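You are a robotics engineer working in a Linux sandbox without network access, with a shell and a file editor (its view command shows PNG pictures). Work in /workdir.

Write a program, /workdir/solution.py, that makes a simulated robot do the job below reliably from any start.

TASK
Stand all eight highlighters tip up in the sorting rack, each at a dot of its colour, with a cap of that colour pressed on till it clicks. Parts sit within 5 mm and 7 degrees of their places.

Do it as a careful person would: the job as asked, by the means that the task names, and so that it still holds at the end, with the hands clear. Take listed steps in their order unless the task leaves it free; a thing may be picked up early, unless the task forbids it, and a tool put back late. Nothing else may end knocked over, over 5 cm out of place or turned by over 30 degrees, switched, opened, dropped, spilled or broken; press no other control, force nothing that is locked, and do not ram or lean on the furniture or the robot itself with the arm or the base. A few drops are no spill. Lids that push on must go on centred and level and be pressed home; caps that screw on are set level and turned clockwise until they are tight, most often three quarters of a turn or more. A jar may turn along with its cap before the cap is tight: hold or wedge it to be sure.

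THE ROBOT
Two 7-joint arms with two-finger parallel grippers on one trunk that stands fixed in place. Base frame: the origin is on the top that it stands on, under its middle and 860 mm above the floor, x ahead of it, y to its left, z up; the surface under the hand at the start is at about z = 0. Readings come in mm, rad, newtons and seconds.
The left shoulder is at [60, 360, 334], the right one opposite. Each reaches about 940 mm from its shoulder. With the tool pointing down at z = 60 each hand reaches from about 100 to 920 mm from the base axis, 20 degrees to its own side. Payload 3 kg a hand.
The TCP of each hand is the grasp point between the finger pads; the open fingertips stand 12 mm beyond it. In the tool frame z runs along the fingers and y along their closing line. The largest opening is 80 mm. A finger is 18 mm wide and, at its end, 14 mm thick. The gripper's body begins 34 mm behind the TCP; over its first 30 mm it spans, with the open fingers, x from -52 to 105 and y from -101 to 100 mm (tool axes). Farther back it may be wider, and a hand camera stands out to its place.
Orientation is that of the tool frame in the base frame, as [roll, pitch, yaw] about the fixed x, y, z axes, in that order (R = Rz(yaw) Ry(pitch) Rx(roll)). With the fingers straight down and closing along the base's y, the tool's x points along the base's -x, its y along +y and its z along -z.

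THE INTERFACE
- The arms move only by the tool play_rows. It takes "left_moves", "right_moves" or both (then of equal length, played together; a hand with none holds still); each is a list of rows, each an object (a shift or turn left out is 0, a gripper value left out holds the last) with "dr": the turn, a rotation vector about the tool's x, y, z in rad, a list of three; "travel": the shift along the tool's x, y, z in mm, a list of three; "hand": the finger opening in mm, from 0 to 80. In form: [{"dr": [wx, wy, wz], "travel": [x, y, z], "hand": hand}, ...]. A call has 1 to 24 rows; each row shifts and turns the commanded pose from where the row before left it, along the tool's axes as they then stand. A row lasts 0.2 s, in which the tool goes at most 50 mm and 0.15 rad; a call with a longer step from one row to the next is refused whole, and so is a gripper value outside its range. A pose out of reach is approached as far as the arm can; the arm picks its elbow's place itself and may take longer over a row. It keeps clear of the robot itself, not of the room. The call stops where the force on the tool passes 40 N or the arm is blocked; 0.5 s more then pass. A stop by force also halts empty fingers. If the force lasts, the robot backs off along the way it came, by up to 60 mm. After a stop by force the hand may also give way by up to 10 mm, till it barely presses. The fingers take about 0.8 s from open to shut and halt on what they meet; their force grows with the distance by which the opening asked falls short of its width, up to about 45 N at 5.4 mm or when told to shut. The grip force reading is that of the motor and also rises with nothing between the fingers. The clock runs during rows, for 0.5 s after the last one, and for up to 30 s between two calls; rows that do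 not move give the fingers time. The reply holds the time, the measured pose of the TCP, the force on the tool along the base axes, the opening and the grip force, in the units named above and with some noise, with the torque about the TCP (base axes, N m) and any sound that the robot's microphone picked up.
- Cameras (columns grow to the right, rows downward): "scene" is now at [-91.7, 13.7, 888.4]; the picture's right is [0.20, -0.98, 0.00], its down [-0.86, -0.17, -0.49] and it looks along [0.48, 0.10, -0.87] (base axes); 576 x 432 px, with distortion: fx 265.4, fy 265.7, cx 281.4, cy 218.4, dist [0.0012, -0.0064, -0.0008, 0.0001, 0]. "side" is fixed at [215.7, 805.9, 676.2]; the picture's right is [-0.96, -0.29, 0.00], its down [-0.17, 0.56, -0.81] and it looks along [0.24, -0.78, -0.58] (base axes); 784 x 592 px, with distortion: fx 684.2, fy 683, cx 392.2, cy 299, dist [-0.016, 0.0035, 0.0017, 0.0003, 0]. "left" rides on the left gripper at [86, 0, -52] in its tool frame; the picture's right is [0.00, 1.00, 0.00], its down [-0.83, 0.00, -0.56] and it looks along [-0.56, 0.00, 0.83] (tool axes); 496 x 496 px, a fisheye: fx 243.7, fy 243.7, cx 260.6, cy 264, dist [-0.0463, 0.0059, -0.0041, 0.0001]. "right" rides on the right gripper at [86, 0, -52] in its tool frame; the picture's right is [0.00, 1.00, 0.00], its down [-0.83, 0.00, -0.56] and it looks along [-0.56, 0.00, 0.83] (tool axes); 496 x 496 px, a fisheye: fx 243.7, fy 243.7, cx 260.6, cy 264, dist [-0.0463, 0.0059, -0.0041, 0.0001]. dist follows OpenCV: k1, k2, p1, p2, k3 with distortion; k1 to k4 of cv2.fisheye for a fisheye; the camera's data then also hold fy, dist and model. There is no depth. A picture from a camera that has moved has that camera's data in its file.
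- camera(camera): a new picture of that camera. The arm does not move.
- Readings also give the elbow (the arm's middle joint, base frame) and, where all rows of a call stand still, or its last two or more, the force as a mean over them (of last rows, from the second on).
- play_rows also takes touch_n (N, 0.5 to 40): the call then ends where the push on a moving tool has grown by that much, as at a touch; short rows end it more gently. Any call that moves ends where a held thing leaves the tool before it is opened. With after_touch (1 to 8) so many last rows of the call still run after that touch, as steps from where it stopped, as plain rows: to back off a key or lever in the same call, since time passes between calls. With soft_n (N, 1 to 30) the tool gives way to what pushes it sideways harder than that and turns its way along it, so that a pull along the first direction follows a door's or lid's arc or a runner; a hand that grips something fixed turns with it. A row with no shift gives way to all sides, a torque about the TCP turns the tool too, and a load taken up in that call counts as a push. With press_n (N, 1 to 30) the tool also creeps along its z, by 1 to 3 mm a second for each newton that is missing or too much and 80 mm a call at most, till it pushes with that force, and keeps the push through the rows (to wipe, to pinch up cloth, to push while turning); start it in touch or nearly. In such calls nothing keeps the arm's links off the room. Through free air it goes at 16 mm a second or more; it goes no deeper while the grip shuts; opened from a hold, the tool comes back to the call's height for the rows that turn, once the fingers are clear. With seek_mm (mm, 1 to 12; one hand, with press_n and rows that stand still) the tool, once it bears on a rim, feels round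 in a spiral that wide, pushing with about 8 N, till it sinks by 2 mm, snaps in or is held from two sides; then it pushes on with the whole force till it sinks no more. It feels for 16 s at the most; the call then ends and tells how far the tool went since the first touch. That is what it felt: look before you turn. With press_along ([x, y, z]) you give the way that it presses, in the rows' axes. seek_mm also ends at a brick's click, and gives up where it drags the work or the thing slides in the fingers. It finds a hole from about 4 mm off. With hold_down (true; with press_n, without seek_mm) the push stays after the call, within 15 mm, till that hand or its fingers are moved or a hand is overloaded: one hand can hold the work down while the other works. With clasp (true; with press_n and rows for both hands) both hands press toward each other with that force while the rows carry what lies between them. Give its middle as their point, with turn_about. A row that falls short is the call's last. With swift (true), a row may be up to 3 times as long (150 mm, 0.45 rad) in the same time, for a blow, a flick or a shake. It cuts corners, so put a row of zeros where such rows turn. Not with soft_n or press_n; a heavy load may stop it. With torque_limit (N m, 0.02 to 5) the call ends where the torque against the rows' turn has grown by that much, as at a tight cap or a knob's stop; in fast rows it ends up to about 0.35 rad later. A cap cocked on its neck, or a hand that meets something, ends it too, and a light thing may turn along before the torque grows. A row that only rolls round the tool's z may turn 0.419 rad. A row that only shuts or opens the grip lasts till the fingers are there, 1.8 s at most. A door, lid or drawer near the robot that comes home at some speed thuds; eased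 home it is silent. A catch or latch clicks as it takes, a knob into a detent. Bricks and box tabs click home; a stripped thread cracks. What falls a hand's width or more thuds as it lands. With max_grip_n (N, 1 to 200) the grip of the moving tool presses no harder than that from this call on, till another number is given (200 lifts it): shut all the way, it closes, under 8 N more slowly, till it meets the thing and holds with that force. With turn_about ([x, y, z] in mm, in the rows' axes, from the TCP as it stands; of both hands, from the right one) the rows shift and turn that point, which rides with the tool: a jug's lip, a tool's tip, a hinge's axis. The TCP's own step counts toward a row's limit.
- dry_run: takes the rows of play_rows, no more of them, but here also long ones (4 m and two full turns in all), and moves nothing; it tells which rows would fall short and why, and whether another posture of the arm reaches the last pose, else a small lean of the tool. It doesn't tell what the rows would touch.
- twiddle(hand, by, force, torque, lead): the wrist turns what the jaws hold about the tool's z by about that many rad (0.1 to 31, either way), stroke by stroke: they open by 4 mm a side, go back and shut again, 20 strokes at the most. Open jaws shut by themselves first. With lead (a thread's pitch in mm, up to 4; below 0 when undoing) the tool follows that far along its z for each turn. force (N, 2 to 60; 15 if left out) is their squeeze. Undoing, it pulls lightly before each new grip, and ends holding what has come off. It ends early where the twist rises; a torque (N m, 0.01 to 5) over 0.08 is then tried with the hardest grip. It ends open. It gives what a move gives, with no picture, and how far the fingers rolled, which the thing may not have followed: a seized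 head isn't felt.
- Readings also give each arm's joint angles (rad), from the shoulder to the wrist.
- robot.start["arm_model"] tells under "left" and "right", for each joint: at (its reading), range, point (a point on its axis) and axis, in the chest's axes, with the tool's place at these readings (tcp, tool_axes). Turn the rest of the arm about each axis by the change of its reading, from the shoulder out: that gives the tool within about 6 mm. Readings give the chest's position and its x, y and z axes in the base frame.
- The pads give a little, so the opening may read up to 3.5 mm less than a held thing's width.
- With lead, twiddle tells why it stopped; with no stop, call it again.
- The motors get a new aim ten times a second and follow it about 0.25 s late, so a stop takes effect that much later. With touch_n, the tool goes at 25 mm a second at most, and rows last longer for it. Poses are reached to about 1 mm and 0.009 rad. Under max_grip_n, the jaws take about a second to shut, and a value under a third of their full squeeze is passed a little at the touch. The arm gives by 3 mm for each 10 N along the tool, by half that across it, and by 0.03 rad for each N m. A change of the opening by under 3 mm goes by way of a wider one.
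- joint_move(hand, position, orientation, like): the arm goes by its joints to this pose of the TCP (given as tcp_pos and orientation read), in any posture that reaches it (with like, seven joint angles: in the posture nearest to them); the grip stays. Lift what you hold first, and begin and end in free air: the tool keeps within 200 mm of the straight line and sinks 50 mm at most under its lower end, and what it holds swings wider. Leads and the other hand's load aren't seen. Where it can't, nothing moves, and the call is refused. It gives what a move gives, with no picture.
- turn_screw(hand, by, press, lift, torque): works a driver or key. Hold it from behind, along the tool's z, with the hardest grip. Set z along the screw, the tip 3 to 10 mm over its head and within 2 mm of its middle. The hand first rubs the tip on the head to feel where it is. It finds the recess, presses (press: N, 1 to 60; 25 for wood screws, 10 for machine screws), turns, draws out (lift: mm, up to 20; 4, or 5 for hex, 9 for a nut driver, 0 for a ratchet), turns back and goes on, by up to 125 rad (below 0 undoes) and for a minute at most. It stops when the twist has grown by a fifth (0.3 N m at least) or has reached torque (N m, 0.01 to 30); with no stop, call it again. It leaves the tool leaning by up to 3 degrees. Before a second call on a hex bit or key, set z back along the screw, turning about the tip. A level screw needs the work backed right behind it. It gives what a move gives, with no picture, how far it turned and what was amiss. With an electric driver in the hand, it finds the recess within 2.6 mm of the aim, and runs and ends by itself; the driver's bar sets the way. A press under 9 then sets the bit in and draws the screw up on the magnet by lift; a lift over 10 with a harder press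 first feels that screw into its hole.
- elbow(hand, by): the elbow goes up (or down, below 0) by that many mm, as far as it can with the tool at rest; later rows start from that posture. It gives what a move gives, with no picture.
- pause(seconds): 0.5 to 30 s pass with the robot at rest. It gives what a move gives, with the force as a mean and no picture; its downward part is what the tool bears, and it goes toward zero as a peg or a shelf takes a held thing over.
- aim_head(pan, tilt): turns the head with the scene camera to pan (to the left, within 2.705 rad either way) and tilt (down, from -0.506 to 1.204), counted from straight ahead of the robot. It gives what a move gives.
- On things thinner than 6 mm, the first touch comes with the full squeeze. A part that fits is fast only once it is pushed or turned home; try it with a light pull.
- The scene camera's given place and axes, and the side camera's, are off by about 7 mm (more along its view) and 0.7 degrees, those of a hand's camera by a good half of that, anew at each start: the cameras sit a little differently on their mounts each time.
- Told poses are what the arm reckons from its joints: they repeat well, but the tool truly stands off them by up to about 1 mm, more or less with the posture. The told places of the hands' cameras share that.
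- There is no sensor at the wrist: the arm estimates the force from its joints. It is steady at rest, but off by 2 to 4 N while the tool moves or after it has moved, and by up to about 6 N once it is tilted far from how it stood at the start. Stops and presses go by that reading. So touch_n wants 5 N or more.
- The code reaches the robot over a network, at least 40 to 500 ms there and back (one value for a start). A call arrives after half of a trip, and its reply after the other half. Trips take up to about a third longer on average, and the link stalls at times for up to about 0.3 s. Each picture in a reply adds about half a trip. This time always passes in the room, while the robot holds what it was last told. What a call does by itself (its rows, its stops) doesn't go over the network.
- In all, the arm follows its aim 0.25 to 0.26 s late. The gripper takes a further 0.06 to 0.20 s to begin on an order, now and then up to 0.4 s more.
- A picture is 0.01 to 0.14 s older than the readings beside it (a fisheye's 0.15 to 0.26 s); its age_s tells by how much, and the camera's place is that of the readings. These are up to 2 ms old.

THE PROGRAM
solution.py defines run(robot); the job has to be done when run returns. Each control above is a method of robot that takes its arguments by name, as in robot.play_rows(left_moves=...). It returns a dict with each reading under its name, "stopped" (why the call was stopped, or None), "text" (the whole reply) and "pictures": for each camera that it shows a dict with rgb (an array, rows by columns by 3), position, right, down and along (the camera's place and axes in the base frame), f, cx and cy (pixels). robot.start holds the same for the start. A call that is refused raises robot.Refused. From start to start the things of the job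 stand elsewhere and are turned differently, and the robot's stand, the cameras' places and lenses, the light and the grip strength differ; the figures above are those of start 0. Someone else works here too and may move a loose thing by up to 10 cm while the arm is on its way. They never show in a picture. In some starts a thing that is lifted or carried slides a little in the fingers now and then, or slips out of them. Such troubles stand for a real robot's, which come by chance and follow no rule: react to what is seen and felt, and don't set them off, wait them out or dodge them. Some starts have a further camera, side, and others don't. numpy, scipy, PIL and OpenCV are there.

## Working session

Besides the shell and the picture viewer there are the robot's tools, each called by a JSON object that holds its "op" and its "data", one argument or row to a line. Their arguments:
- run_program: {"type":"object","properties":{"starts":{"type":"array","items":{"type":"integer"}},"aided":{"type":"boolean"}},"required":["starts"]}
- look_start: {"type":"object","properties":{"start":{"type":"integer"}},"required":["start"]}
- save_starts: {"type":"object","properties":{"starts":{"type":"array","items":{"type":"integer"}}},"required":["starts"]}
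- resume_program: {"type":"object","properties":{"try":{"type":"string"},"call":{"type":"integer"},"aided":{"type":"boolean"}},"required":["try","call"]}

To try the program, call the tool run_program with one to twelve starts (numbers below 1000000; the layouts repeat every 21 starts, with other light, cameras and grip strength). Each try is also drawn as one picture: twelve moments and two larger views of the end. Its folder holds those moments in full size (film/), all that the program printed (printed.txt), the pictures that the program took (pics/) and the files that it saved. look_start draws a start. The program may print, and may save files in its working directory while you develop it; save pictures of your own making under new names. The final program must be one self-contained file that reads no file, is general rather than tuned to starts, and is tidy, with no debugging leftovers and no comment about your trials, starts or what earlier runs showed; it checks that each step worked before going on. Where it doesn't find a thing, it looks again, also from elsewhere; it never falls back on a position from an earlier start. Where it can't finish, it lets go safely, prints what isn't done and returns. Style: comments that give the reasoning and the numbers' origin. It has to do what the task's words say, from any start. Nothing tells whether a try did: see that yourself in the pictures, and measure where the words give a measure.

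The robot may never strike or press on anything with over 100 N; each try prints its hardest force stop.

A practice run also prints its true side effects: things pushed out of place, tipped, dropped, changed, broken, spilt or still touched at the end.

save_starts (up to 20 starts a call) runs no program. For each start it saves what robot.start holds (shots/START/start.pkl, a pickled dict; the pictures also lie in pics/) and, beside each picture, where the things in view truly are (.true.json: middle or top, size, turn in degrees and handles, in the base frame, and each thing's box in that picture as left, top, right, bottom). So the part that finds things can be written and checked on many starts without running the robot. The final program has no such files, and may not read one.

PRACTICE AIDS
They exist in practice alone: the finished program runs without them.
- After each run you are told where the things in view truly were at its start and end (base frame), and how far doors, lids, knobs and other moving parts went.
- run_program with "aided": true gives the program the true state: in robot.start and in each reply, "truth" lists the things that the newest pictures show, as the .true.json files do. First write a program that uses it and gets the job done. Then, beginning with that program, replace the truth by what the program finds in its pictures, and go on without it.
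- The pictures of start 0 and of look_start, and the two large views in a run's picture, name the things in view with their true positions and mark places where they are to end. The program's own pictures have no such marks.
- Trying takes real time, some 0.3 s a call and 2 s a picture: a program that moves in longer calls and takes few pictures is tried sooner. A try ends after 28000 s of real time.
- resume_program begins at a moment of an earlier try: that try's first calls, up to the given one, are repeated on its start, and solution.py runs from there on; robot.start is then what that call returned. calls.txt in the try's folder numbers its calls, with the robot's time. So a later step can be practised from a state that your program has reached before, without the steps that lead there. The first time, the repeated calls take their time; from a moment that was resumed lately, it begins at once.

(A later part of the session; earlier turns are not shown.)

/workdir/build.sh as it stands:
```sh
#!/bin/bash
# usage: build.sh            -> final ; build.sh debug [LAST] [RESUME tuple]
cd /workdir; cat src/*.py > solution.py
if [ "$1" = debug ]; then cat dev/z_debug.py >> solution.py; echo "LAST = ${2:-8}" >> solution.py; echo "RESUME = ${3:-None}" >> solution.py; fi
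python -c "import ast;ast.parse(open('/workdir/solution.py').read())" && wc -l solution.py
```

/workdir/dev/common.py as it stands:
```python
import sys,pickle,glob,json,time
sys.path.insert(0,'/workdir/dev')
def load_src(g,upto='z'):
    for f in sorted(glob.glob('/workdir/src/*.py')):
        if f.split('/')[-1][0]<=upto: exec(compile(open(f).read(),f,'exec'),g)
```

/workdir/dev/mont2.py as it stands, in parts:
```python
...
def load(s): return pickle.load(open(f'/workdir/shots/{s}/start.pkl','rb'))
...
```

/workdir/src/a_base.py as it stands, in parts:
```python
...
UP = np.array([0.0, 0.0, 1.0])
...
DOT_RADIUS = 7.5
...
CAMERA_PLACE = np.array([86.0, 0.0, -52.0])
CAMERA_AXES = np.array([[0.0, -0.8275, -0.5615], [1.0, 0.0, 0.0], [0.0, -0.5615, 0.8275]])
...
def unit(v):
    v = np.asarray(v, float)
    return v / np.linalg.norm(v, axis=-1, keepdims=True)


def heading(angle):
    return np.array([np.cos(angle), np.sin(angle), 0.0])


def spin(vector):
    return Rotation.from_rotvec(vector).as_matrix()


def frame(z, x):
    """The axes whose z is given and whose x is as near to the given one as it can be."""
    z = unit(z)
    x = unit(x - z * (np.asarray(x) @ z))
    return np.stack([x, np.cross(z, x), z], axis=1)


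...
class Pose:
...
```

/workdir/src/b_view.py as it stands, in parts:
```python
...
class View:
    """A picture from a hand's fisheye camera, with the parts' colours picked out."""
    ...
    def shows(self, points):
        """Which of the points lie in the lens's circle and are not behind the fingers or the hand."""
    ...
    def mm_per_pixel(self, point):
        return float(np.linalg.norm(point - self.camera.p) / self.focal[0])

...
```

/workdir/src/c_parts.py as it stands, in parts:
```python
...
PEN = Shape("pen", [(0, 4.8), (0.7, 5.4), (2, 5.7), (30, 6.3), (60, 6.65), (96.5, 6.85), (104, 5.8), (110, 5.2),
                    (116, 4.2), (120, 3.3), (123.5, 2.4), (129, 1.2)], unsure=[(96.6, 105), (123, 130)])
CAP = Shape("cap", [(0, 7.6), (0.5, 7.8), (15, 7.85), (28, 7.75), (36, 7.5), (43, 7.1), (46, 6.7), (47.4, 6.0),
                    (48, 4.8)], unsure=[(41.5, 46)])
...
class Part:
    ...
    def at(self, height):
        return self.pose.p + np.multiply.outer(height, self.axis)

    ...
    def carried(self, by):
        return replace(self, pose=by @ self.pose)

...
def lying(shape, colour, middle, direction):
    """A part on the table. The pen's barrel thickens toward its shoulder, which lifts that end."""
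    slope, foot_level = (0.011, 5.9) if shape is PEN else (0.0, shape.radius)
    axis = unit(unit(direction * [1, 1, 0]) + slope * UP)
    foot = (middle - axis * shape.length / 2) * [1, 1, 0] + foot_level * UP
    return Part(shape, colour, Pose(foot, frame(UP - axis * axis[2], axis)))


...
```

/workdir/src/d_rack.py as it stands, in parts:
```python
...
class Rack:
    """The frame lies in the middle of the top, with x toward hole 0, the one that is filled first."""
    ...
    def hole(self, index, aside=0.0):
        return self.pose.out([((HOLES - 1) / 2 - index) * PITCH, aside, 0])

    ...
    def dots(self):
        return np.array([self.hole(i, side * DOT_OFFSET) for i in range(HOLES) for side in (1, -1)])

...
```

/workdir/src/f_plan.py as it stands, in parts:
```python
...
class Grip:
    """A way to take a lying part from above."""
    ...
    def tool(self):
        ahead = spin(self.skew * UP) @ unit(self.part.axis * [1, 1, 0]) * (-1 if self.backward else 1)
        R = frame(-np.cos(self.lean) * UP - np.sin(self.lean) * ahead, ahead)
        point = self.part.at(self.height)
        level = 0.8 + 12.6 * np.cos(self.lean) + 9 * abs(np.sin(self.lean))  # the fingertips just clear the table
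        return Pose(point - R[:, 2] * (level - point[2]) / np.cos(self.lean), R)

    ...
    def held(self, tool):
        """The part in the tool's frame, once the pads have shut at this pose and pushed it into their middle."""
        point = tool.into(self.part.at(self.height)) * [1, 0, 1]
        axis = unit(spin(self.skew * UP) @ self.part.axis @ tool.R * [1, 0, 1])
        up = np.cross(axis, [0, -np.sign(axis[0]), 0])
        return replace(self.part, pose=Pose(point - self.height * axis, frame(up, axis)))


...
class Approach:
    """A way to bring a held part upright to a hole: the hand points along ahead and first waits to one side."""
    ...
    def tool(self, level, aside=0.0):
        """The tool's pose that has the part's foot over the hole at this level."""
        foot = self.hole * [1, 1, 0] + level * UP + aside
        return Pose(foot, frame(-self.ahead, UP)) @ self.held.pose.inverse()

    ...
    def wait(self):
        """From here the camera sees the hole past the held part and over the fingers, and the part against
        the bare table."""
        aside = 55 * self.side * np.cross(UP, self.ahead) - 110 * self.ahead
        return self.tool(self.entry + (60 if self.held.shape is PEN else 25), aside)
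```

```bash
cd /workdir && cat src/g_job.py
```

```text
# ----------------------------------------------------------------------------------------------- the job

class Job:
    def __init__(self, robot):
        self.link = Link(robot)
        self.arms = [Arm(self.link, "right"), Arm(self.link, "left")]
        self.arm = self.arms[0]  # the one at work; the other rests
        self.rack = None
        self.parts = []  # those known to lie on the table
        self.places = []  # where parts have lain, so that the table is known to be there
        self.placed = []  # (hole, shape) of all that is in the rack
        self.held = None  # in the tool's frame

        # The scene camera's pole leans back from a foot at the base's origin, and it is aimed at the work.
        scene = robot.start["pictures"]["scene"]
        eye, along = np.array(scene["position"]), np.array(scene["along"])
        self.middle = eye - along * eye[2] / along[2]
        self.pole = np.vstack([balls_between([0, 0, 0], [0, 0, 105], 60, 35), balls_between([0, 0, 140], eye, 38, 35)])

    # ---- what is where

    def other(self, arm):
        return self.arms[arm is self.arms[0]]

    def planner(self, arm, standing=None, other_joints=None):
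        """A planner for the arm. Unless told otherwise, pens stand where they do now and the other arm rests."""
        other = self.other(arm)
        p, R, balls = other.forward((other.rest if other_joints is None else other_joints)[None])
        hand = Pose(p[0], R[0]).out([(0, -60, -55), (0, 60, -55), (0, 0, -35), (60, 0, -70)])
        tall = [self.pole, other.foot, balls[0], np.c_[hand, np.full(4, 65)]]
        low = np.zeros((0, 4))
        if self.rack is not None:
            for hole in self.standing if standing is None else standing:
                tall.append(balls_between(self.rack.hole(hole) + 10 * UP, self.rack.hole(hole) + 100 * UP, 14, 15))
            low = self.rack.balls()
        return Planner(arm, np.vstack(tall), low)

    @property
    def standing(self):
        return {hole for hole, _ in self.placed}

    def crowding(self, grip):
        """By how many mm the fingers would come closer than 2 mm to another lying part."""
        balls = [balls_between(part.at(5), part.at(part.shape.length - 5), 7 if part.shape is PEN else 9, 6)
                 for part in self.parts if part is not grip.part]
        room = box_room(*stacked([grip.tool]), hand_boxes(grip.gap), np.vstack(balls + [np.zeros((0, 4))]))
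        return max(2 - room[0], 0)

    def behind_rack(self, view):
        """A test of which points the rack, or what stands in it, hides in this view."""
        def hidden(points):
            if self.rack is None:
                return np.zeros(points.shape[:-1], bool)
            eye, points = self.rack.pose.into(view.camera.p), self.rack.pose.into(points)
            covered = through_box(eye, points, np.r_[-RACK_HALF + 2, -36], np.r_[RACK_HALF - 2, 1])
            for hole in self.standing:
                foot = self.rack.pose.into(self.rack.hole(hole))
                covered |= through_box(eye, points, foot - [11, 11, 0], foot + [11, 11, 112])
            return covered
        return hidden

    def note(self, view):
        """Bring the rack and the list of lying parts up to date. Returns the parts seen in this view."""
        self.rack = self.rack or Rack.find(view)
        hidden = self.behind_rack(view)
        seen, kept = lying_parts(view, hidden), []
        for old in self.parts:
            new = next((part for part in seen if (part.shape, part.colour) == (old.shape, old.colour)
                        and np.linalg.norm(part.middle - old.middle) < 14), None)
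            grain = view.mm_per_pixel(old.middle)
            if new is None and in_full_view(view, old, hidden) and grain < 1.1:
                # It may touch another part of its colour, and then makes no patch of its own.
                new, share = fit(view, old, ON_TABLE, old.shape.length / 2, hidden)
                if share > 0.6:
                    seen.append(replace(new, grain=grain))
            elif new is None:
                kept.append(old)
            elif grain > max(old.grain, 1.0) and np.linalg.norm(new.middle - old.middle) < 7:
                seen.remove(new)
                kept.append(old)
        self.parts = kept + seen
        self.places += [part.middle for part in seen
                        if all(np.linalg.norm(part.middle - place) > 20 for place in self.places)]
        return seen

    def known(self, shape, colour):
        return [part for part in self.parts if (part.shape, part.colour) == (shape, colour)]

    def missing(self, shape, colour):
        """Whether fewer parts of this kind are known to lie about than the rack still needs."""
        needed = [hole for hole in range(HOLES) if self.rack.colours[hole] == colour and (hole, shape) not in self.placed]
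        return len(self.known(shape, colour)) < len(needed)

    # ---- getting about

    def travel(self, arm, q):
        """Take the arm to a posture. Where the robot refuses a way, the next one is tried."""
        for _, route in zip(range(4), self.planner(arm, other_joints=self.other(arm).joints).routes(q, hand_boxes(arm.gap, self.held))):
            if arm.swing(route[0]):
                if len(route) == 1 or arm.swing(q):
                    return
                break
        raise Trouble(f"no free way was found for the {arm.name} arm")

    def use(self, arm):
        """Make this the arm at work."""
        other = self.other(arm)
        if np.abs(other.joints - other.rest).max() > 0.3:
            self.travel(other, other.rest)
        self.arm = arm

    def viewpoint(self, arm, target, distance, tilt, yaws):
        """The best posture, and its cost, in which the arm's camera looks down on the target."""
        planner, options = self.planner(arm), []
        for yaw in yaws:
            along = -np.cos(tilt) * UP - np.sin(tilt) * heading(yaw)
            camera = Pose(target - distance * along, frame(along, np.cross(heading(yaw), UP) * -1))
            options.append(planner.posture([camera @ arm.mount.inverse()], hand_boxes(80)))
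        return min(options, key=lambda option: option[1])

    def search(self, done, near):
        """Look over the table, outward from a place, till done() holds. The second round looks aslant.

        From 300 mm a picture is sharp enough for about 230 mm around, hence the spacing of the spots.
        """
        spots = [np.array([x, y, 0.0]) for x in (170, 390, 610) for y in np.arange(-550, 551, 220)]
        for tilt in (0.0, 0.45):
            left = [near * [1, 1, 0]] + sorted(spots, key=lambda spot: np.linalg.norm(spot - near))
            for spot in left:
                if done():
                    return
                for arm in (self.arm, self.other(self.arm)):
                    q, cost = self.viewpoint(arm, spot, 300, tilt, np.arange(8) * np.pi / 4)
                    if np.isfinite(cost):
                        try:
                            self.use(arm)
                            arm.set_gap(80)
                            self.travel(arm, q)
                            self.note(arm.look())
                        except Trouble as trouble:
                            print(f"While searching: {trouble}")
                        break

    # ---- getting ready

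    def prepare(self):
        for arm in self.arms:
            # High up and out to its own side, a hand is out of the other's way.
            pose = Pose(np.array([450.0, 500.0 * np.sign(arm.points[1][1]), 520.0]), frame(-UP, -heading(0)))
            arm.rest = self.planner(arm, other_joints=self.other(arm).joints).posture([pose], hand_boxes(80))[0]
            self.rack = self.rack or Rack.find(arm.view(self.link.now["pictures"][arm.name]))
        self.search(lambda: self.rack is not None, self.middle)
        if self.rack is None:
            raise Trouble("the rack was not found")
        self.parts = []
        for arm in self.arms:
            self.calibrate(arm)
        self.search(lambda: not any(self.missing(shape, colour) for shape in (PEN, CAP) for colour in COLOURS),
                    self.middle)
        # The end that is filled last is the one toward the parts, so that they are gone before it is.
        if self.parts and (np.mean([part.middle for part in self.parts], 0) - self.rack.pose.p) @ self.rack.along > 0:
            self.rack = self.rack.reversed()

    def calibrate(self, arm):
        """Find the camera's true seat from pictures of the rack, taken from differing sides and slants."""
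        self.use(arm)
        views, first = [], np.arctan2(*arm.tool.R[1::-1, 0])
        for turned, tilt in ((0, 0.05), (1.0, 0.6), (2.0, 0.1), (-1.0, 0.1), (-2.0, 0.6), (0, 0.7), (3.1, 0.3)):
            q, cost = self.viewpoint(arm, self.rack.pose.p, 210, tilt, first + turned + np.array([0, 0.3, -0.3]))
            if len(views) < 4 and cost < 3:
                self.travel(arm, q)
                view = arm.look()
                if len(self.rack.match(view)[0]) >= 8:
                    views.append(view)
        if len(views) < 2:
            raise Trouble(f"the {arm.name} camera could not see the rack's dots")
        self.rack, arm.mount = calibrated(self.rack, arm.mount, views)

    # ---- fetching a part

    def approaches(self, arm, hole, held):
        """The possible approaches to a hole, the plainest first, each with its posture and cost.

        Up to 0.7 rad aslant of the row the fingers still keep clear of the last pen. The hand then waits on
        the side away from the empty holes. If the hand's body would meet the rack, a pen is let go a little
        over the hole's floor.
        """
        planner, boxes = self.planner(arm, self.standing - {hole}), hand_boxes(RELEASE[held.shape])
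        seats = (HOLE_FLOOR, HOLE_FLOOR + 5, HOLE_FLOOR + 10) if held.shape is PEN else (CAP_SEAT,)
        for slant, side in ((0, 1), (0, -1), (0.35, -1), (-0.35, 1), (0.7, -1), (-0.7, 1)):
            for seat in seats:
                way = Approach(held, self.rack.hole(hole), spin(slant * UP) @ self.rack.along, side, seat)
                if box_room(*stacked([way.tool(seat - 3)]), boxes, planner.things)[0] > 0:
                    q, cost = planner.posture([way.wait, way.tool(way.entry), way.tool(seat)], boxes)
                    if np.isfinite(cost):
                        yield way, q, cost + 0.5 * abs(slant) + (seat - seats[0]) / 20
                    break

    def best_grip(self, arm, part, hole):
        """The arm's best grip on a part, with its posture and cost: for that hole, or with none, to move it."""
        planner = self.planner(arm, None if hole is None else self.standing | {hole})
        best, at_rack = (None, None, np.inf), {}
        for grip, worse in sorted(grips_on(part, hole is not None), key=lambda option: option[1]):
            if worse > best[2] - 0.7:
                break
            crowding = self.crowding(grip)
            if crowding > 4 or worse + 0.4 * crowding > best[2] - 0.7:
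                continue
            q, cost = planner.posture([grip.hover, grip.tool], hand_boxes(grip.gap))
            if hole is not None and np.isfinite(cost):
                stance = grip.height, grip.lean
                if stance not in at_rack:
                    ways = self.approaches(arm, hole, grip.held(grip.tool))
                    at_rack[stance] = min((way[2] for way in ways), default=np.inf)
                cost += at_rack[stance] / 2
            cost += worse + 0.4 * crowding
            if cost < best[2]:
                best = grip, q, cost
        return best

    def choose(self, parts, hole):
        """Which of the parts to take, with which arm, grip and posture; None if none can be taken."""
        options = []
        for arm, part in product(self.arms, parts):
            grip, q, cost = self.best_grip(arm, part, hole)
            # A part close to the rack goes first, before standing pens are in the hand's way there.
            away = segment_distance(part.middle, self.rack.hole(0), self.rack.hole(HOLES - 1))
            options.append((cost + min(away, 200) / 60 + (arm is not self.arm), arm, grip, q))
        best = min(options, key=lambda option: option[0], default=[np.inf])
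        return best[1:] if np.isfinite(best[0]) else None

    def fetch(self, hole, shape):
        """Take a part for the hole, or first move one that lies badly or is in the way."""
        colour = self.rack.colours[hole]
        self.search(lambda: self.known(shape, colour), self.middle)
        parts = self.known(shape, colour)
        if not parts:
            raise Trouble(f"no {colour} {shape.name} was found")
        # The hand's body reaches 105 mm out, so a pen in this hole could bar the way to parts around it.
        barred = [part for part in self.parts if shape is PEN and np.linalg.norm(part.middle - self.rack.hole(hole)) < 150
                  and self.choose([part], hole) is None]
        neighbours = [other for other in self.parts if other not in parts and any(
            segment_distance(part.middle, other.at(0), other.at(other.shape.length)) < 45 for part in parts)]
        for candidates, purpose in ((barred, None), (parts, hole), (parts, None), (neighbours, None)):
            choice = self.choose(candidates, purpose)
            if choice is not None:
                self.pick(*choice)
                if purpose is None:
                    self.lay_down(hole)
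                return
        self.parts = [part for part in self.parts if part not in parts]
        raise Trouble(f"no {colour} {shape.name} lies where a hand can take it")

    def pick(self, arm, grip, q):
        self.use(arm)
        arm.set_gap(grip.gap)
        self.travel(arm, q)
        old = grip.part
        seen = self.note(arm.look())
        part = next((part for part in seen if (part.shape, part.colour) == (old.shape, old.colour)
                     and np.linalg.norm(part.middle - old.middle) < 14 and part.axis @ old.axis > 0.96), None)
        if part is None:
            self.parts = [part for part in self.parts if part is not old]
            self.search(lambda: not self.missing(old.shape, old.colour), old.middle)
            raise Trouble(f"the {old} is not as it was seen before")
        grip = replace(grip, part=part)
        if self.crowding(grip) > 5:
            raise Trouble(f"there is no room for the fingers beside the {part}")

        # The last 25 mm, where a finger could land on a neighbour, are gone by touch.
        arm.glide(grip.tool.shifted(25 * UP))
        arm.slide((grip.tool.shifted(22 * UP), 3), (grip.tool, 3), touch_n=6)
        if arm.tool.p[2] > grip.tool.p[2] + 2.5:
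            raise Trouble(f"the fingers met something on their way down to the {part}")
        arm.play([{"hand": 0.0}, {}])
        self.parts.remove(part)
        self.held = grip.held(arm.tool)
        self.feel_grip()
        arm.glide(arm.tool.shifted(130 * UP))
        self.measure_held(arm.look())

    def feel_grip(self):
        """The pads read up to 3.5 mm less than a part's width, which is 16 to 20 for a cap with its clip."""
        if self.held is not None and self.arm.gap < 6:
            lost, self.held = self.held, None
            raise Lost(lost)

    def measure_held(self, view):
        """See how the part sits in the fingers. If it is not near where it was, it may have slid or swung."""
        self.feel_grip()
        held = self.held
        pivot = float(np.clip(-held.pose.p @ held.axis, 0, held.shape.length))
        spread = (4, 2, 2, 0.06, 0.012)
        best, share = fit(view, held.carried(view.tool), spread, pivot)
        if share < 0.5:
            for slid, swung in product((0, -10, 10, -20, 20, -35, 35), (0, -0.25, 0.25, -0.6, 0.6)):
                R = spin([0, swung, 0])
                guess = held.pose @ Pose([pivot, 0, 0] - R @ [pivot - slid, 0, 0], R)
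                part, better = fit(view, replace(held, pose=view.tool @ guess), (8, 2, 3, 0.15, 0.012), pivot - slid)
                if better > share + 0.08:
                    best, share = part, better
        if share < 0.3:
            raise Trouble(f"the {held} cannot be made out in the fingers")
        self.held = best.carried(view.tool.inverse())

    def lay_down(self, hole):
        """Lay the held part on a free piece of table, so that it can be taken from there for the hole."""
        arm, held = self.arm, self.held
        planner, boxes = self.planner(arm), hand_boxes(RELEASE[held.shape])
        centre = np.mean(self.places, 0)
        options = []
        for place, angle in product(self.places + [centre], np.arange(8) * np.pi / 4):
            part = lying(held.shape, held.colour, place, heading(angle))
            line = part.at(np.linspace(0, part.shape.length, 9))
            room = min([segment_distance(line, self.rack.hole(0), self.rack.hole(HOLES - 1)).min() - 100]
                       + [segment_distance(line, other.at(0), other.at(other.shape.length)).min() for other in self.parts])
            tool = part.pose @ held.pose.inverse()
            turned = Rotation.from_matrix(tool.R.T @ arm.tool.R).magnitude()
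            if room > 24:
                options.append((np.linalg.norm(place - centre) / 10 + 3 * turned - min(room, 50), part, tool))
        for _, part, tool in sorted(options, key=lambda option: option[0]):
            tool = tool.shifted(max(0.8 - lowest(*stacked([tool]), boxes)[0], 0.3) * UP)
            q, cost = planner.posture([tool.shifted(80 * UP), tool], boxes)
            if cost < 3 and any(self.best_grip(taker, part, hole)[2] < 3 for taker in (arm, self.other(arm))):
                self.travel(arm, q)
                self.feel_grip()
                arm.glide(tool.shifted(20 * UP))
                arm.slide((tool, 3), touch_n=6)
                self.let_go()
                arm.glide(arm.tool.shifted(80 * UP))
                self.parts.append(replace(part, grain=COARSEST))
                self.note(arm.look())
                return
        raise Trouble(f"no free place was found for the {held}")

    def let_go(self):
        self.arm.play([{"hand": RELEASE[self.held.shape]}, {}])
        self.held = None

    # ---- at the rack

    def sight_rack(self, view, hole):
        """Shift the rack to where this view has its dots: the arm's own errors change with its posture."""
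        numbers, pixels = self.rack.match(view)
        if len(numbers) < 2:
            raise Trouble("the rack's dots are not where they were")
        dots = self.rack.dots()[numbers]
        weights = 1 / (60 + np.linalg.norm(dots - self.rack.hole(hole), axis=1)) ** 2
        shift = np.average(view.on_level(pixels, RACK_TOP) - dots, axis=0, weights=weights)
        self.rack = self.rack.moved(*shift[:2])

    def sight_standing(self, view, hole, shape):
        """The pen that stands in the hole, or the cap on it, as this view shows it."""
        foot = self.rack.hole(hole) * [1, 1, 0] + (HOLE_FLOOR if shape is PEN else CAP_SEAT) * UP
        guess = Part(shape, self.rack.colours[hole], Pose(foot, frame(-self.rack.along, UP)))
        spread = (1, 1, 1, 0.03, 0.03) if shape is PEN else (3, 2, 2, 0.03, 0.03)
        part, share = fit(view, guess, spread, 0, lambda points: points[..., 2] < RACK_TOP + 4)
        if share < 0.4 or np.linalg.norm(part.middle - guess.middle) > 8:
            raise Trouble(f"no {guess} is seen standing in its place")
        return part

    def place(self, hole):
        """Stand the held pen in the hole, or press the held cap onto the pen there."""
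        arm, shape = self.arm, self.held.shape
        way, q, cost = min(self.approaches(arm, hole, self.held), key=lambda option: option[2], default=(0, 0, np.inf))
        if not np.isfinite(cost):
            self.lay_down(hole)
            raise Trouble("it could not be brought to the rack as it sat in the fingers")
        self.travel(arm, q)
        view = arm.look()
        self.measure_held(view)
        self.sight_rack(view, hole)
        wait, way = way.wait, replace(way, held=self.held, hole=self.rack.hole(hole))
        if shape is PEN:
            self.push_in(way)
        else:
            self.press_on(way, self.sight_standing(view, hole, PEN))
        self.let_go()
        self.placed.append((hole, shape))
        arm.glide(arm.tool.shifted(4 * UP - 30 * way.ahead), wait)
        try:
            self.sight_standing(arm.look(), hole, shape)
        except Trouble:
            self.placed.remove((hole, shape))
            raise

    def foot_level(self):
        self.feel_grip()
        return self.held.carried(self.arm.tool).pose.p[2]

    def press_down(self, force, **options):
        self.arm.play([{}] * 4, press_n=force, press_along=(-UP @ self.arm.tool.R).tolist(), **options)

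    def push_in(self, way):
        """A stop takes 0.25 s, so the rows are short where the pen may meet the rim or the floor."""
        self.arm.glide(way.tool(way.entry))
        self.arm.slide((way.tool(way.entry - 1), 2), (way.tool(RACK_TOP - 5), 1.7), (way.tool(way.seat + 4), 4.5),
                       (way.tool(way.seat), 1.5), touch_n=6)
        if self.foot_level() > RACK_TOP - 6:
            self.press_down(8, seek_mm=4)
        if RACK_TOP - 6 >= self.foot_level() > way.seat + 6:
            self.press_down(8, soft_n=3)
        if self.foot_level() > HOLE_FLOOR + 16:
            raise Trouble("the pen did not go into its hole")

    def press_on(self, way, pen):
        """The cap follows the pen's axis from the nib down; the cone of the pen's neck centres it."""
        def over(level):
            return way.tool(level, (pen.at(PEN.length) - way.hole) * [1, 1, 0] * (level - RACK_TOP) / 93)

        self.arm.glide(over(way.entry))
        self.arm.slide((over(way.entry - 1), 2), (over(way.entry - 14), 2), (over(CAP_SEAT + 5), 4),
                       (over(CAP_SEAT - 3), 1.3), touch_n=6)
        for force in (14, 22, 30):
            if "snap" in self.link.now.get("heard", ""):
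                return
            if self.foot_level() > CAP_SEAT + 12:
                raise Trouble("the cap did not go over the nib")
            self.press_down(force)
        if "snap" not in self.link.now.get("heard", ""):
            raise Trouble("the cap did not click")

    # ---- the whole

    def back_off(self):
        """Straight up is free from wherever the hand goes low."""
        tool = self.arm.tool
        if tool.p[2] < 185:
            self.arm.slide((tool.shifted(min(190 - tool.p[2], 90) * UP), 12))

    def suits(self, hole, shape):
        """Whether the held part is one for this hole, with its top toward the camera."""
        return (self.held.shape, self.held.colour) == (shape, self.rack.colours[hole]) and self.held.axis[0] > 0.5

    def fill(self, hole, shape):
        """Get the pen, or the cap, of one hole into place; whether that succeeded."""
        failures = 0
        for _ in range(12):
            try:
                if self.held is None:
                    failures = 0
                    self.fetch(hole, shape)
                elif failures >= 2 or not self.suits(hole, shape):
                    self.lay_down(hole)
                else:
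                    self.place(hole)
                    return True
            except Trouble as trouble:
                print(f"Hole {hole + 1}, {shape.name}: {trouble}")
                failures += 1
                where = self.arm.tool.p
                if self.held is not None and self.arm.gap < 6:
                    self.held = None
                if self.held is None and self.arm.gap < 6:
                    self.arm.set_gap(20)
                self.back_off()
                if self.held is None:
                    self.search(lambda: not self.missing(shape, self.rack.colours[hole]), where)
        return False


class Lost(Trouble):
    def __init__(self, part):
        super().__init__(f"the {part} is not in the fingers")


RELEASE = {PEN: 24.0, CAP: 30.0}


def run(robot):
    job = Job(robot)
    job.prepare()
    for hole in range(HOLES):
        if job.fill(hole, PEN):
            job.fill(hole, CAP)
    job.use(job.other(job.arm))
    print("placed", len(job.placed))
```

```bash
cd /workdir && cat dev/z_debug.py dev/replay.py dev/study.py; ls runs | tail -5; ls runs/011*/
```

```text
# ======== development wrapper ========
import pickle, os, time, traceback
LOG = []
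class Spy:
    def __init__(s, robot):
        s.r = robot; s.start = robot.start; s.Refused = robot.Refused; s.n = 0; s.truth = robot.start.get('truth'); s.last = robot.start
    def __getattr__(s, name):
        def f(**k):
            s.n += 1
            try: r = getattr(s.r, name)(**k)
            except s.Refused as e:
                print('  REFUSED', s.n, name, str(e)[:150]); LOG.append(dict(n=s.n, name=name, args=k, refused=str(e))); raise
            d = {a: b for a, b in r.items() if a != 'pictures'}
            if r.get('pictures'):
                d['pics'] = {c: {a: b for a, b in p.items() if a != 'rgb'} for c, p in r['pictures'].items()}
                d['rgb'] = {c: cv2.imencode('.png', np.ascontiguousarray(p['rgb']))[1].tobytes() for c, p in r['pictures'].items()} if KEEP_RGB else None
                s.truth = r.get('truth')
            else: s.last = r
            LOG.append(dict(n=s.n, name=name, args=k, reply=d))
            if r.get('heard') and r['heard'] != 'snap': print('  heard', s.n, r['heard'])
            return r
        return f
KEEP_RGB = False
def plain(o):
    if isinstance(o, Pose): return ('Pose', o.p, o.R)
    if isinstance(o, Shape): return ('Shape', o.name)
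    if isinstance(o, Part): return ('Part', plain(o.shape), o.colour, plain(o.pose), o.grain)
    if isinstance(o, Rack): return ('Rack', plain(o.pose), o.colours)
    if isinstance(o, (list, set)): return [plain(x) for x in o]
    if isinstance(o, tuple): return ('T',) + tuple(plain(x) for x in o)
    return o
def unplain(o):
    if isinstance(o, list): return [unplain(x) for x in o]
    if isinstance(o, tuple):
        if o[0] == 'Pose': return Pose(o[1], o[2])
        if o[0] == 'Shape': return PEN if o[1] == 'pen' else CAP
        if o[0] == 'Part': return Part(unplain(o[1]), o[2], unplain(o[3]), o[4])
        if o[0] == 'Rack': return Rack(unplain(o[1]), o[2])
        return tuple(unplain(x) for x in o[1:])
    return o
def snap(j): return dict({k: plain(getattr(j, k)) for k in ('rack', 'parts', 'places', 'placed', 'held')}, arm=j.arm.name, mounts=[plain(a.mount) for a in j.arms], rests=[a.rest for a in j.arms])
def r1(v): return np.round(np.asarray(v, float), 1).tolist()
def wrap(cls, name, before=None, after=None):
    old = getattr(cls, name)
    def new(self, *a, **k):
        b = before(self, *a, **k) if before else None
        out = old(self, *a, **k)
        if after: after(self, out, b, *a, **k)
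        return out
    setattr(cls, name, new)
def mark(name):
    def f(j, *a, **k):
        LOG.append(dict(n=SPY.n, name='@' + name, state=snap(j), args=[plain(x) for x in a if isinstance(x, (int, Shape, Part))]))
        return j.held, j.rack
    return f
def near_truth(p):
    if not SPY.truth: return ''
    c = min((np.array(t['centre']) for t in SPY.truth if ('cap' in t['name']) == (p.shape is CAP)), key=lambda c: np.linalg.norm(c - p.middle), default=None)
    return '' if c is None else f'err{r1((p.middle - c) @ p.pose.R)}'
def T(): return f'[{SPY.n} {SPY.last["clock"]:.0f}s]'
wrap(Job, 'calibrate', None, lambda j, o, b, arm: print(T(), 'cal', arm.name, r1(arm.mount.p), r1(np.degrees(Rotation.from_matrix(CAMERA_AXES.T @ arm.mount.R).as_rotvec())), 'rack', r1(j.rack.pose.p), r1(np.degrees(np.arctan2(*j.rack.along[1::-1])))))
wrap(Job, 'prepare', None, lambda j, o, b: print(T(), 'prepared', len(j.parts), 'parts'))
def pick_before(j, arm, g, q):
    mark('pick')(j); print(T(), 'pick', g.part, arm.name, r1(g.part.middle[:2]), f'h{g.height} l{g.lean} g{g.gap:.0f} k{g.skew} b{int(g.backward)}')
wrap(Job, 'pick', pick_before)
wrap(Job, 'fill', mark('fill')); wrap(Job, 'place', mark('place')); wrap(Job, 'note', mark('note'))
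wrap(Job, 'lay_down', lambda j, h: (mark('lay_down')(j), print(T(), 'lay down', j.held)))
def held_after(j, o, b, view):
    h = j.held; w = h.carried(view.tool); sh = fit(view, w, (.01,) * 3 + (1e-4,) * 2, 0)[1]
    print(f'   held d{r1((h.pose.p - b[0].pose.p) @ h.pose.R)} a{np.degrees(angle_between(h.axis, b[0].axis)):.1f} sh{sh:.2f} gap{j.arm.gap}', near_truth(w))
wrap(Job, 'measure_held', mark('measure_held'), held_after)
wrap(Job, 'sight_rack', mark('sight_rack'), lambda j, o, b, view, hole: print('   rack', r1((j.rack.pose.p - b[1].pose.p)[:2]), len(j.rack.match(view)[0])))
wrap(Job, 'sight_standing', mark('sight_standing'), lambda j, o, b, view, hole, shape: print('   standing', shape.name, r1(o.at(shape.length) - j.rack.hole(hole) * [1, 1, 0]), f'sh{fit(view, o, (.01,) * 3 + (1e-4,) * 2, 0, lambda p: p[..., 2] < 48)[1]:.2f}', near_truth(o)))
def foot_after(j, o, b):
    f = j.held.carried(j.arm.tool).pose.p; h = min((j.rack.hole(i) for i in range(8)), key=lambda h: np.linalg.norm((h - f)[:2]))
    key = SPY.n
    if getattr(j, '_k', None) != key: print('   foot', r1(f - h * [1, 1, 0]), 'F', SPY.last[j.arm.name + '_contact_force'], SPY.last.get('heard', ''), (SPY.last['stopped'] or '')[:60])
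    j._k = key
wrap(Job, 'foot_level', None, foot_after)
wrap(Job, 'let_go', lambda j: foot_after(j, 0, 0))
_run = run
def run(robot):
    global SPY
    SPY = Spy(robot)
    if RESUME:
        old = pickle.load(open(f'/workdir/{RESUME[0]}/log.pkl', 'rb'))
        SPY.start = dict(old[0]['reply'], **{k: v for k, v in robot.start.items() if k != 'pictures'}); SPY.start['pictures'] = old[0]['reply']['pics']; SPY.n = RESUME[1]
        st = [e for e in old if 'state' in e and e['n'] == RESUME[1]][0]['state']
        def prepare(j):
            for k in ('rack', 'parts', 'places', 'placed', 'held'): setattr(j, k, unplain(st[k]))
            for a, m, r in zip(j.arms, st['mounts'], st['rests']): a.mount, a.rest = unplain(m), r
            j.arm = [a for a in j.arms if a.name == st['arm']][0]
        Job.prepare = prepare
    d = {a: b for a, b in SPY.start.items() if a != 'pictures'}; d['pics'] = {c: {a: b for a, b in p.items() if a != 'rgb'} for c, p in SPY.start['pictures'].items()}
    LOG.append(dict(n=0, name='start', reply=d))
    try: _run(SPY)
    except KeyboardInterrupt: print('stopped early')
    except Exception: traceback.print_exc(); print(traceback.format_exc()[-1500:])
    finally: pickle.dump(LOG, open('log.pkl', 'wb'))
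_fill = Job.fill
def fill(j, hole, shape):
    if (hole, shape) in j.placed: return True
    if hole >= LAST: raise KeyboardInterrupt
    return _fill(j, hole, shape)
Job.fill = fill
from common import *
load_src(globals())
np.set_printoptions(suppress=True,precision=2,linewidth=170)
src=open('/workdir/dev/z_debug.py').read();exec(src[src.index('def plain'):src.index('def snap')])
class Run:
    def __init__(s,name):
        s.dir=name if name.startswith('runs') else glob.glob(f'/workdir/runs/{name}*')[0];s.log=pickle.load(open(s.dir+'/log.pkl','rb'))
        s.cams=[e for e in s.log if e['name']=='camera'];s.files=sorted(f for f in glob.glob(s.dir+'/pics/*.png') if not f.split('/')[-1].startswith('000_'))
    def now(s,n): return [e['reply'] for e in s.log if e['n']<=n and 'reply' in e and e['name']!='camera'][-1]
    def state(s,n):
        c=[e for e in s.log if 'state' in e];a=[e for e in c if e['n']>=n];st=(a[0] if a else c[-1])['state']
        return {k:(unplain(v) if k not in('rests','arm') else v) for k,v in st.items()}
    def view(s,n):
        i=[e['n'] for e in s.cams].index(n);e=s.cams[i];h=e['args']['camera'];r=s.now(n);pic=dict(e['reply']['pics'][h],rgb=cv2.imread(s.files[i])[...,::-1])
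        T=Pose(np.array(r[h+'_tcp_pos']),Rotation.from_euler('xyz',r[h+'_orientation']).as_matrix())
        v=View(pic,T,s.state(n)['mounts'][h=='left'],r[h+'_finger_gap']);v.raw=np.ascontiguousarray(pic['rgb']);v.truth=e['reply'].get('truth');v.hand=h;return v
    def marks(s,name): return [e['n'] for e in s.log if e['name']=='@'+name]
def draw(v,parts,k=1,sl=np.s_[0:496,0:496],gain=1.2):
    im=np.clip(cv2.resize(v.raw[sl],None,fx=k,fy=k,interpolation=cv2.INTER_CUBIC)*float(gain),0,255).astype('u1')
    P=lambda q:tuple(((q-[sl[1].start,sl[0].start]+.5)*k).astype(int).tolist())
    for p in parts:
        pts,px,n=outline(v,p);seen=v.shows(p.pose.out(pts));off=edge_offsets(v,p.colour,px,n,3)
        for q,s,o in zip(px,seen,off): cv2.circle(im,P(q),int(k>2),(0,255,255) if s and abs(o)<1 else (255,0,0) if s else (0,0,255),-1)
    return im,P
def sheet(ims,nc,f='view/a.png'):
    ims=list(ims)
    while len(ims)%nc: ims.append(np.zeros_like(ims[0]))
    cv2.imwrite('/workdir/'+f,np.vstack([np.hstack(ims[i:i+nc]) for i in range(0,len(ims),nc)])[...,::-1])
if __name__=='__main__':
    R=Run(sys.argv[1]);ns=eval(sys.argv[2]);k=float(sys.argv[3]);ims=[]
    sl=eval(sys.argv[5]) if len(sys.argv)>5 else np.s_[0:496,0:496]
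    for n in ns:
        n=min((e['n'] for e in R.cams),key=lambda m:abs(m-n));v=R.view(n);st=R.state(n+.5)
        im,P=draw(v,[st['held'].carried(v.tool)] if st['held'] else [],k,sl)
        for c,p,px in dots_in(v): cv2.drawMarker(im,P(px),(0,0,0),0,5)
        cv2.putText(im,str(n),(3,18),0,.6,(255,255,0),1);ims.append(im)
    sheet(ims,int(sys.argv[4]))
from common import *
load_src(globals())
np.set_printoptions(suppress=True,precision=2,linewidth=170)
def truth(n):
    T=json.load(open(f'shots/{n}/pics/000_scene.true.json'));T=T if isinstance(T,list) else T['things'];out=[]
    for i,t in enumerate(T):
        d=heading(np.radians(t['yaw']-(0 if i in(0,2,4) else 90)))
        out.append(lying(PEN if i<8 else CAP,['purple','yellow','red','green','yellow','green','purple','red'][i%8],np.array(t['centre'])+(1.9*np.cross(UP,d) if i>=8 else 0),d))
    return out
RACKS={1:(480,-100),11:(470,-75),12:(480,-150),13:(430,-100),18:(480,-150),20:(480,-100)}
RK=pickle.load(open('dev/racks.pkl','rb'))
class Mock:
    class Refused(Exception): pass
    def __init__(s,n): s.start=pickle.load(open(f'shots/{n}/start.pkl','rb'));s.now=dict(s.start);s.K={h:Kinematics(s.start,h) for h in('left','right')};s.jm=0;s.now['heard']='snap'
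    def set(s,h,q):
        p,R,_=s.K[h].forward(np.array([q]));s.now[h+'_joint angles']=list(q);s.now[h+'_tcp_pos']=p[0];s.now[h+'_orientation']=Rotation.from_matrix(R[0]).as_euler('xyz');return s.now
    def joint_move(s,hand,position,orientation,like): s.jm+=1;return s.set(hand,like)
    def play_rows(s,**k):
        h='left' if 'left_moves' in k else 'right';T=Pose(np.array(s.now[h+'_tcp_pos']),Rotation.from_euler('xyz',s.now[h+'_orientation']).as_matrix());moved=False
        for r in k[h+'_moves']:
            T=T@Pose(np.array(r.get('travel',[0,0,0.])),spin(r.get('dr',[0,0,0.])));moved|='travel' in r
            if 'hand' in r: s.now[h+'_finger_gap']=max(r['hand'],14)
        if moved:
            q=s.K[h].postures(T);s.set(h,q[np.linalg.norm(q-s.now[h+'_joint angles'],axis=1).argmin()])
        return s.now
Arm.look=lambda s:None
class MJ(Job):
    def note(s,v): return list(s.parts)
    def measure_held(s,v): pass
    def sight_rack(s,v,h): pass
    def sight_standing(s,v,h,shape): return Part(shape,'',Pose(s.rack.hole(h)*[1,1,0]+8*UP,frame(-s.rack.along,UP)))
    def search(s,done,near):
        if not done(): s.parts=s.parts+[p for p in s.lost if p not in s.parts]
    def pick(s,arm,g,q):
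        cr=s.crowding(g);s.line.append(f"{g.part.colour[0]}{g.part.shape.name[0]}{arm.name[0].upper()}"+(f" cr{cr:.0f}" if cr>1.5 else '')+(f" l{g.lean}" if g.lean!=.17 else '')+(f" k{g.skew}" if g.skew else '')+(' B' if g.backward else ''));Job.pick(s,arm,g,q)
    def lay_down(s,h): s.line[-1]+=' RELAY';Job.lay_down(s,h)
def setup(n):
    m=Mock(n);j=MJ(m);j.line=[];j.lost=[]
    for arm in j.arms:
        pose = Pose(np.array([450.0, 500.0 * np.sign(arm.points[1][1]), 520.0]), frame(-UP, -heading(0)))
        arm.rest = j.planner(arm, other_joints=j.other(arm).joints).posture([pose], hand_boxes(80))[0]
    c=RK[n][0][:2] if n in RK else RACKS[n]
    j.rack=Rack(Pose(np.array([*c,44.]),frame(UP,heading(-np.pi/4 if n==11 else -np.pi/2))),tuple({'p':'purple','y':'yellow','r':'red','g':'green'}[k] for k in 'pyrgygpr'))
    j.parts=truth(n);j.places=[p.middle for p in j.parts];j.use(j.arms[0]);j.use(j.arms[1]);return m,j
if __name__=='__main__':
  for n in eval(sys.argv[1]):
    m,j=setup(n);t0=time.time()
    ok=[j.fill(hole,shape) for hole in range(8) for shape in(PEN,CAP)]
    print(n,sum(ok),f'{time.time()-t0:.0f}s jm{m.jm}','|'.join(j.line),flush=True)
007_start0
008_start0
009_start0
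010_start0
011_start0
calls.txt
film
film.png
log.pkl
pics
printed.txt
solution.py
```

```bash
cd /workdir && cat > dev/t13.py <<'EOF'
from common import *
load_src(globals())
start=pickle.load(open('shots/0/start.pkl','rb'));pic=start['pictures']['left']
mount=Pose(CAMERA_PLACE, frame(CAMERA_AXES[:, 2], CAMERA_AXES[:, 0]))
rack=Rack(Pose(np.array([450,-150,44.]),frame(UP,heading(-np.pi/2))),tuple('pyrgygpr'))
V=View(pic,Pose(np.zeros(3),np.eye(3)),mount,12)
rim = (DOT_RADIUS + 2.5) * np.array([heading(a) for a in np.arange(0, 6.2, np.pi / 4)])
def near_line(eye,pts,a,b,r):
    L=np.linspace(a,b,30);d=unit(pts-eye);w=L-eye
    return (np.linalg.norm(np.cross(d[:,None],w[None]),axis=-1)<r).any(1)
for shape,h,gap in((PEN,85,12),(CAP,26,19)):
  for aside,back,up in [(55,110,None),(80,110,None),(90,120,None),(100,130,None),(90,90,None),(100,70,None),(90,120,10),(100,90,10)]:
    out=[]
    for slant,side in((0,1),(.35,-1),(.7,-1)):
      row=[]
      for hole in(0,3,7):
        g=Grip(lying(shape,'red',np.array([300,0,0.]),heading(0)),h,.17,20);held=g.held(g.tool)
        way=Approach(held,rack.hole(hole),spin(slant*UP)@rack.along,side,8)
        T=way.tool(way.entry+((60 if shape is PEN else 25) if up is None else up),aside*side*np.cross(UP,way.ahead)-back*way.ahead)
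        V.tool,V.camera,V.gap=T,T@mount,gap;w=held.carried(T);n=0;ds=[]
        for d in rack.dots():
            ok=V.shows(d+rim).all() and not near_line(V.camera.p,d+rim,w.at(0),w.at(shape.length),shape.radius+1).any()
            for k in range(hole+(shape is CAP)): ok=ok and not near_line(V.camera.p,d+rim,rack.hole(k),rack.hole(k)+108*UP,9).any()
            if ok and V.mm_per_pixel(d)<1.7: n+=1;ds.append(np.linalg.norm(d-rack.hole(hole)))
        row.append(f'{n}({min(ds,default=0):.0f})')
      out.append(' '.join(row))
    print(shape.name,aside,back,up,' | '.join(out),'grain %.2f'%V.mm_per_pixel(rack.hole(7)))
EOF
python dev/t13.py
```

```text
pen 55 110 None 2(20) 3(20) 4(20) | 2(20) 2(20) 3(20) | 5(20) 5(20) 4(20) grain 1.21
pen 80 110 None 3(20) 7(20) 8(20) | 4(20) 5(20) 4(20) | 7(20) 8(20) 4(20) grain 1.24
pen 90 120 None 3(20) 6(20) 6(20) | 7(20) 9(20) 6(20) | 11(20) 10(20) 4(20) grain 1.27
pen 100 130 None 7(20) 10(20) 6(20) | 7(20) 10(20) 7(20) | 11(20) 10(20) 4(20) grain 1.30
pen 90 90 None 1(20) 4(20) 6(20) | 4(20) 6(20) 5(20) | 6(20) 6(20) 4(20) grain 1.21
pen 100 70 None 3(20) 6(20) 8(20) | 4(20) 5(20) 5(20) | 5(20) 5(20) 3(20) grain 1.19
pen 90 120 10 7(20) 10(20) 7(20) | 9(20) 12(20) 8(20) | 11(20) 10(20) 6(20) grain 1.11
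pen 100 90 10 5(20) 8(20) 8(20) | 7(20) 10(20) 9(20) | 9(20) 9(20) 6(20) grain 1.06
cap 55 110 None 1(20) 4(20) 6(20) | 1(40) 3(40) 4(71) | 4(40) 5(40) 4(104) grain 1.21
cap 80 110 None 1(40) 4(40) 5(40) | 2(40) 5(40) 5(40) | 6(40) 9(40) 6(40) grain 1.23
cap 90 120 None 2(20) 5(20) 5(20) | 4(20) 7(20) 6(20) | 8(40) 9(40) 5(71) grain 1.26
cap 100 130 None 3(20) 6(20) 5(20) | 6(20) 9(20) 6(20) | 9(40) 9(40) 4(104) grain 1.30
cap 90 90 None 0(0) 3(40) 5(40) | 3(40) 6(40) 6(40) | 3(40) 4(40) 5(104) grain 1.20
cap 100 70 None 0(0) 2(71) 5(71) | 2(40) 4(40) 6(71) | 3(40) 3(40) 4(138) grain 1.18
cap 90 120 10 2(20) 5(20) 6(20) | 6(20) 9(20) 6(20) | 9(40) 9(40) 5(104) grain 1.21
cap 100 90 10 2(20) 5(20) 6(20) | 4(20) 7(20) 7(20) | 4(40) 5(40) 5(104) grain 1.17
```

```bash
cd /workdir && python - <<'EOF'
import re
s=open('src/f_plan.py').read()
s=s.replace("""        aside = 55 * self.side * np.cross(UP, self.ahead) - 110 * self.ahead
        return self.tool(self.entry + (60 if self.held.shape is PEN else 25), aside)""","""        return self.tool(self.entry + 15, 90 * self.side * np.cross(UP, self.ahead) - 125 * self.ahead)""")
open('src/f_plan.py','w').write(s)
EOF
timeout 560 python dev/study.py "range(21)" 2>&1 | cut -c1-220
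```

```text
0 16 22s jm55 ppL|pcL|ypL|ycL|rpL|rcL|gpL|gcL|ypL l0.3|ycL|gpR|gcR|ppL|pcR|rpR|rcR
1 16 25s jm58 ppL|pcL|ypL|ycL|rpL|rcL|gpL|gcL|ypR|ycR|ppR l0.0 RELAY|gpR|gcR|ppR|pcR|rpR|rcR l0.3 B RELAY|rcR
2 16 22s jm56 ppL|pcL|ypL|ycL l0.3|rpL|rcL|gpL|gcL|ypR|ycR|ppR l0.0 RELAY|gpR|gcR|ppR|pcR|rpR|rcR l0.08
3 16 23s jm56 ppL|pcL|ypL|ycL|rpL|rcL|gpR|gcR cr3|ypR|ycR cr2|gpR|gcL|ppL|pcR|rpR|rcL
4 16 23s jm54 ppL|pcR|ypR|ycR|rpR|rcR l0.08|gpR|gcR|ypL|ycL|gpL|gcL|ppL|pcL|rpL|rcL
5 16 22s jm52 ppL|pcL|ypL|ycL|rpL l0.3|rcL|gpL|gcL|ypR|ycR|gpR|gcR|ppR|pcR|rpR l0.08|rcR l0.3 B RELAY|rcR
6 16 22s jm57 ppL|pcL|ypL l0.3|ycL l0.3 k0.5 RELAY|ycL|rpL|rcL|gpR l0.3|gcR|ypR|ycR l0.0 k0.5 B RELAY|ycR l0.08|gpR|gcL|ppL|pcR|rpL|rcL l0.3
7 16 19s jm56 ppL|pcL|ypL|ycL|rpL|rcL|gpL|gcL|ypL l0.3|ycL|ppL l0.0 RELAY|gpR|gcR|ppR|pcR|rpR|rcR l0.08
8 16 18s jm52 ppL|pcL|ypL|ycL|rpL l0.3|rcL|gpL|gcL|ypR|ycR|gpR|gcR|ppR|pcR|rpR|rcR l0.08
9 16 20s jm51 ppL|pcL|ypL|ycL|rpL|rcL l0.08|gpL l0.3|gcL|ypL l0.3|ycL|gpR|gcR|ppR|pcR|rpR|rcR l0.08
10 16 21s jm61 ppL|pcL|ypL l0.3|ycL|rpL l0.3|rcL|gpL l0.3|gcL|ypR|ycR l0.3 k-0.5 B RELAY|ycR|gpR l0.3|gcR|ppR|pcR|rpR l0.08|rcR l0.3 B RELAY|rcL
11 16 22s jm62 ppR l0.3|pcR l0.08|ypR l0.3|ycR|rpR l0.08|rcR cr3 l0.08|ppR l0.0 RELAY|gpR l0.3|gcR|ypR l0.08|ycR l0.08|gpR l0.3|gcR l0.08|ppR l0.3|pcR|rpR l0.08|rcR l0.0 B RELAY|rcR
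12 16 21s jm56 ppL|pcL|ypL|ycL|rpL|rcL|gpL l0.3|gcL|ypR|ycR|gpR|gcR|ppL|pcR|rpR l0.08|rcR l0.3 B RELAY|rcR
13 16 20s jm61 ppL|pcL|ypL|ycL|rpL|rcL|gpL|gcL|ypR|ycR|gpR l0.3|gcR|ppR|pcR|rpR l0.08|rcR l0.3 k-0.5 B RELAY|rcL l0.3
14 16 17s jm54 ppL|pcL|ypL|ycL|rpL|rcL|gpL l0.3|gcL|ypR|ycL|gpR|gcR|ppR|pcR|rpR|rcR l0.08
15 16 15s jm54 ppL|pcL|ypL|ycL|rpL|rcL|gpL|gcL|ypL l0.3|ycL|gpR|gcR|ppL|pcR|rpR l0.08|rcR l0.08
16 16 16s jm54 ppL|pcL|ypL|ycL|rpL|rcL l0.3|gpL l0.3|gcL|ypL l0.3|ycL|ppL l0.0 RELAY|gpR|gcR|ppR|pcR|rpR|rcR l0.08
17 16 16s jm54 ppL|pcL|ypL|ycL|rpL|rcL|gpL|gcL|ypL l0.3|ycL|ppL l0.0 RELAY|gpR|gcR|ppR|pcR|rpR|rcR l0.08
18 16 16s jm56 ppL|pcL|ypL|ycL|rpL|rcL l0.3|gpL|gcL|ypL l0.3|ycL|ppL l-0.3 RELAY|gpR|gcR|ppR|pcR|rpL|rcR
19 16 16s jm56 ppL|pcL|ypL|ycL|rpL l0.3|rcL l0.3|gpR|gcR|ypR|ycR|gpR|gcL|ppL|pcR|rpR|rcR l0.08
20 16 18s jm57 ppL|pcL|ypL|ycL l0.3|rpL|rcL l0.3|gpL|gcL|ypR|ycL|gpR|gcL|ppL|pcR|rpR l0.08|rcR l0.3 B RELAY|rcR
```

```bash
cd /workdir && ./build.sh debug 8
```

```text
1398 solution.py
```

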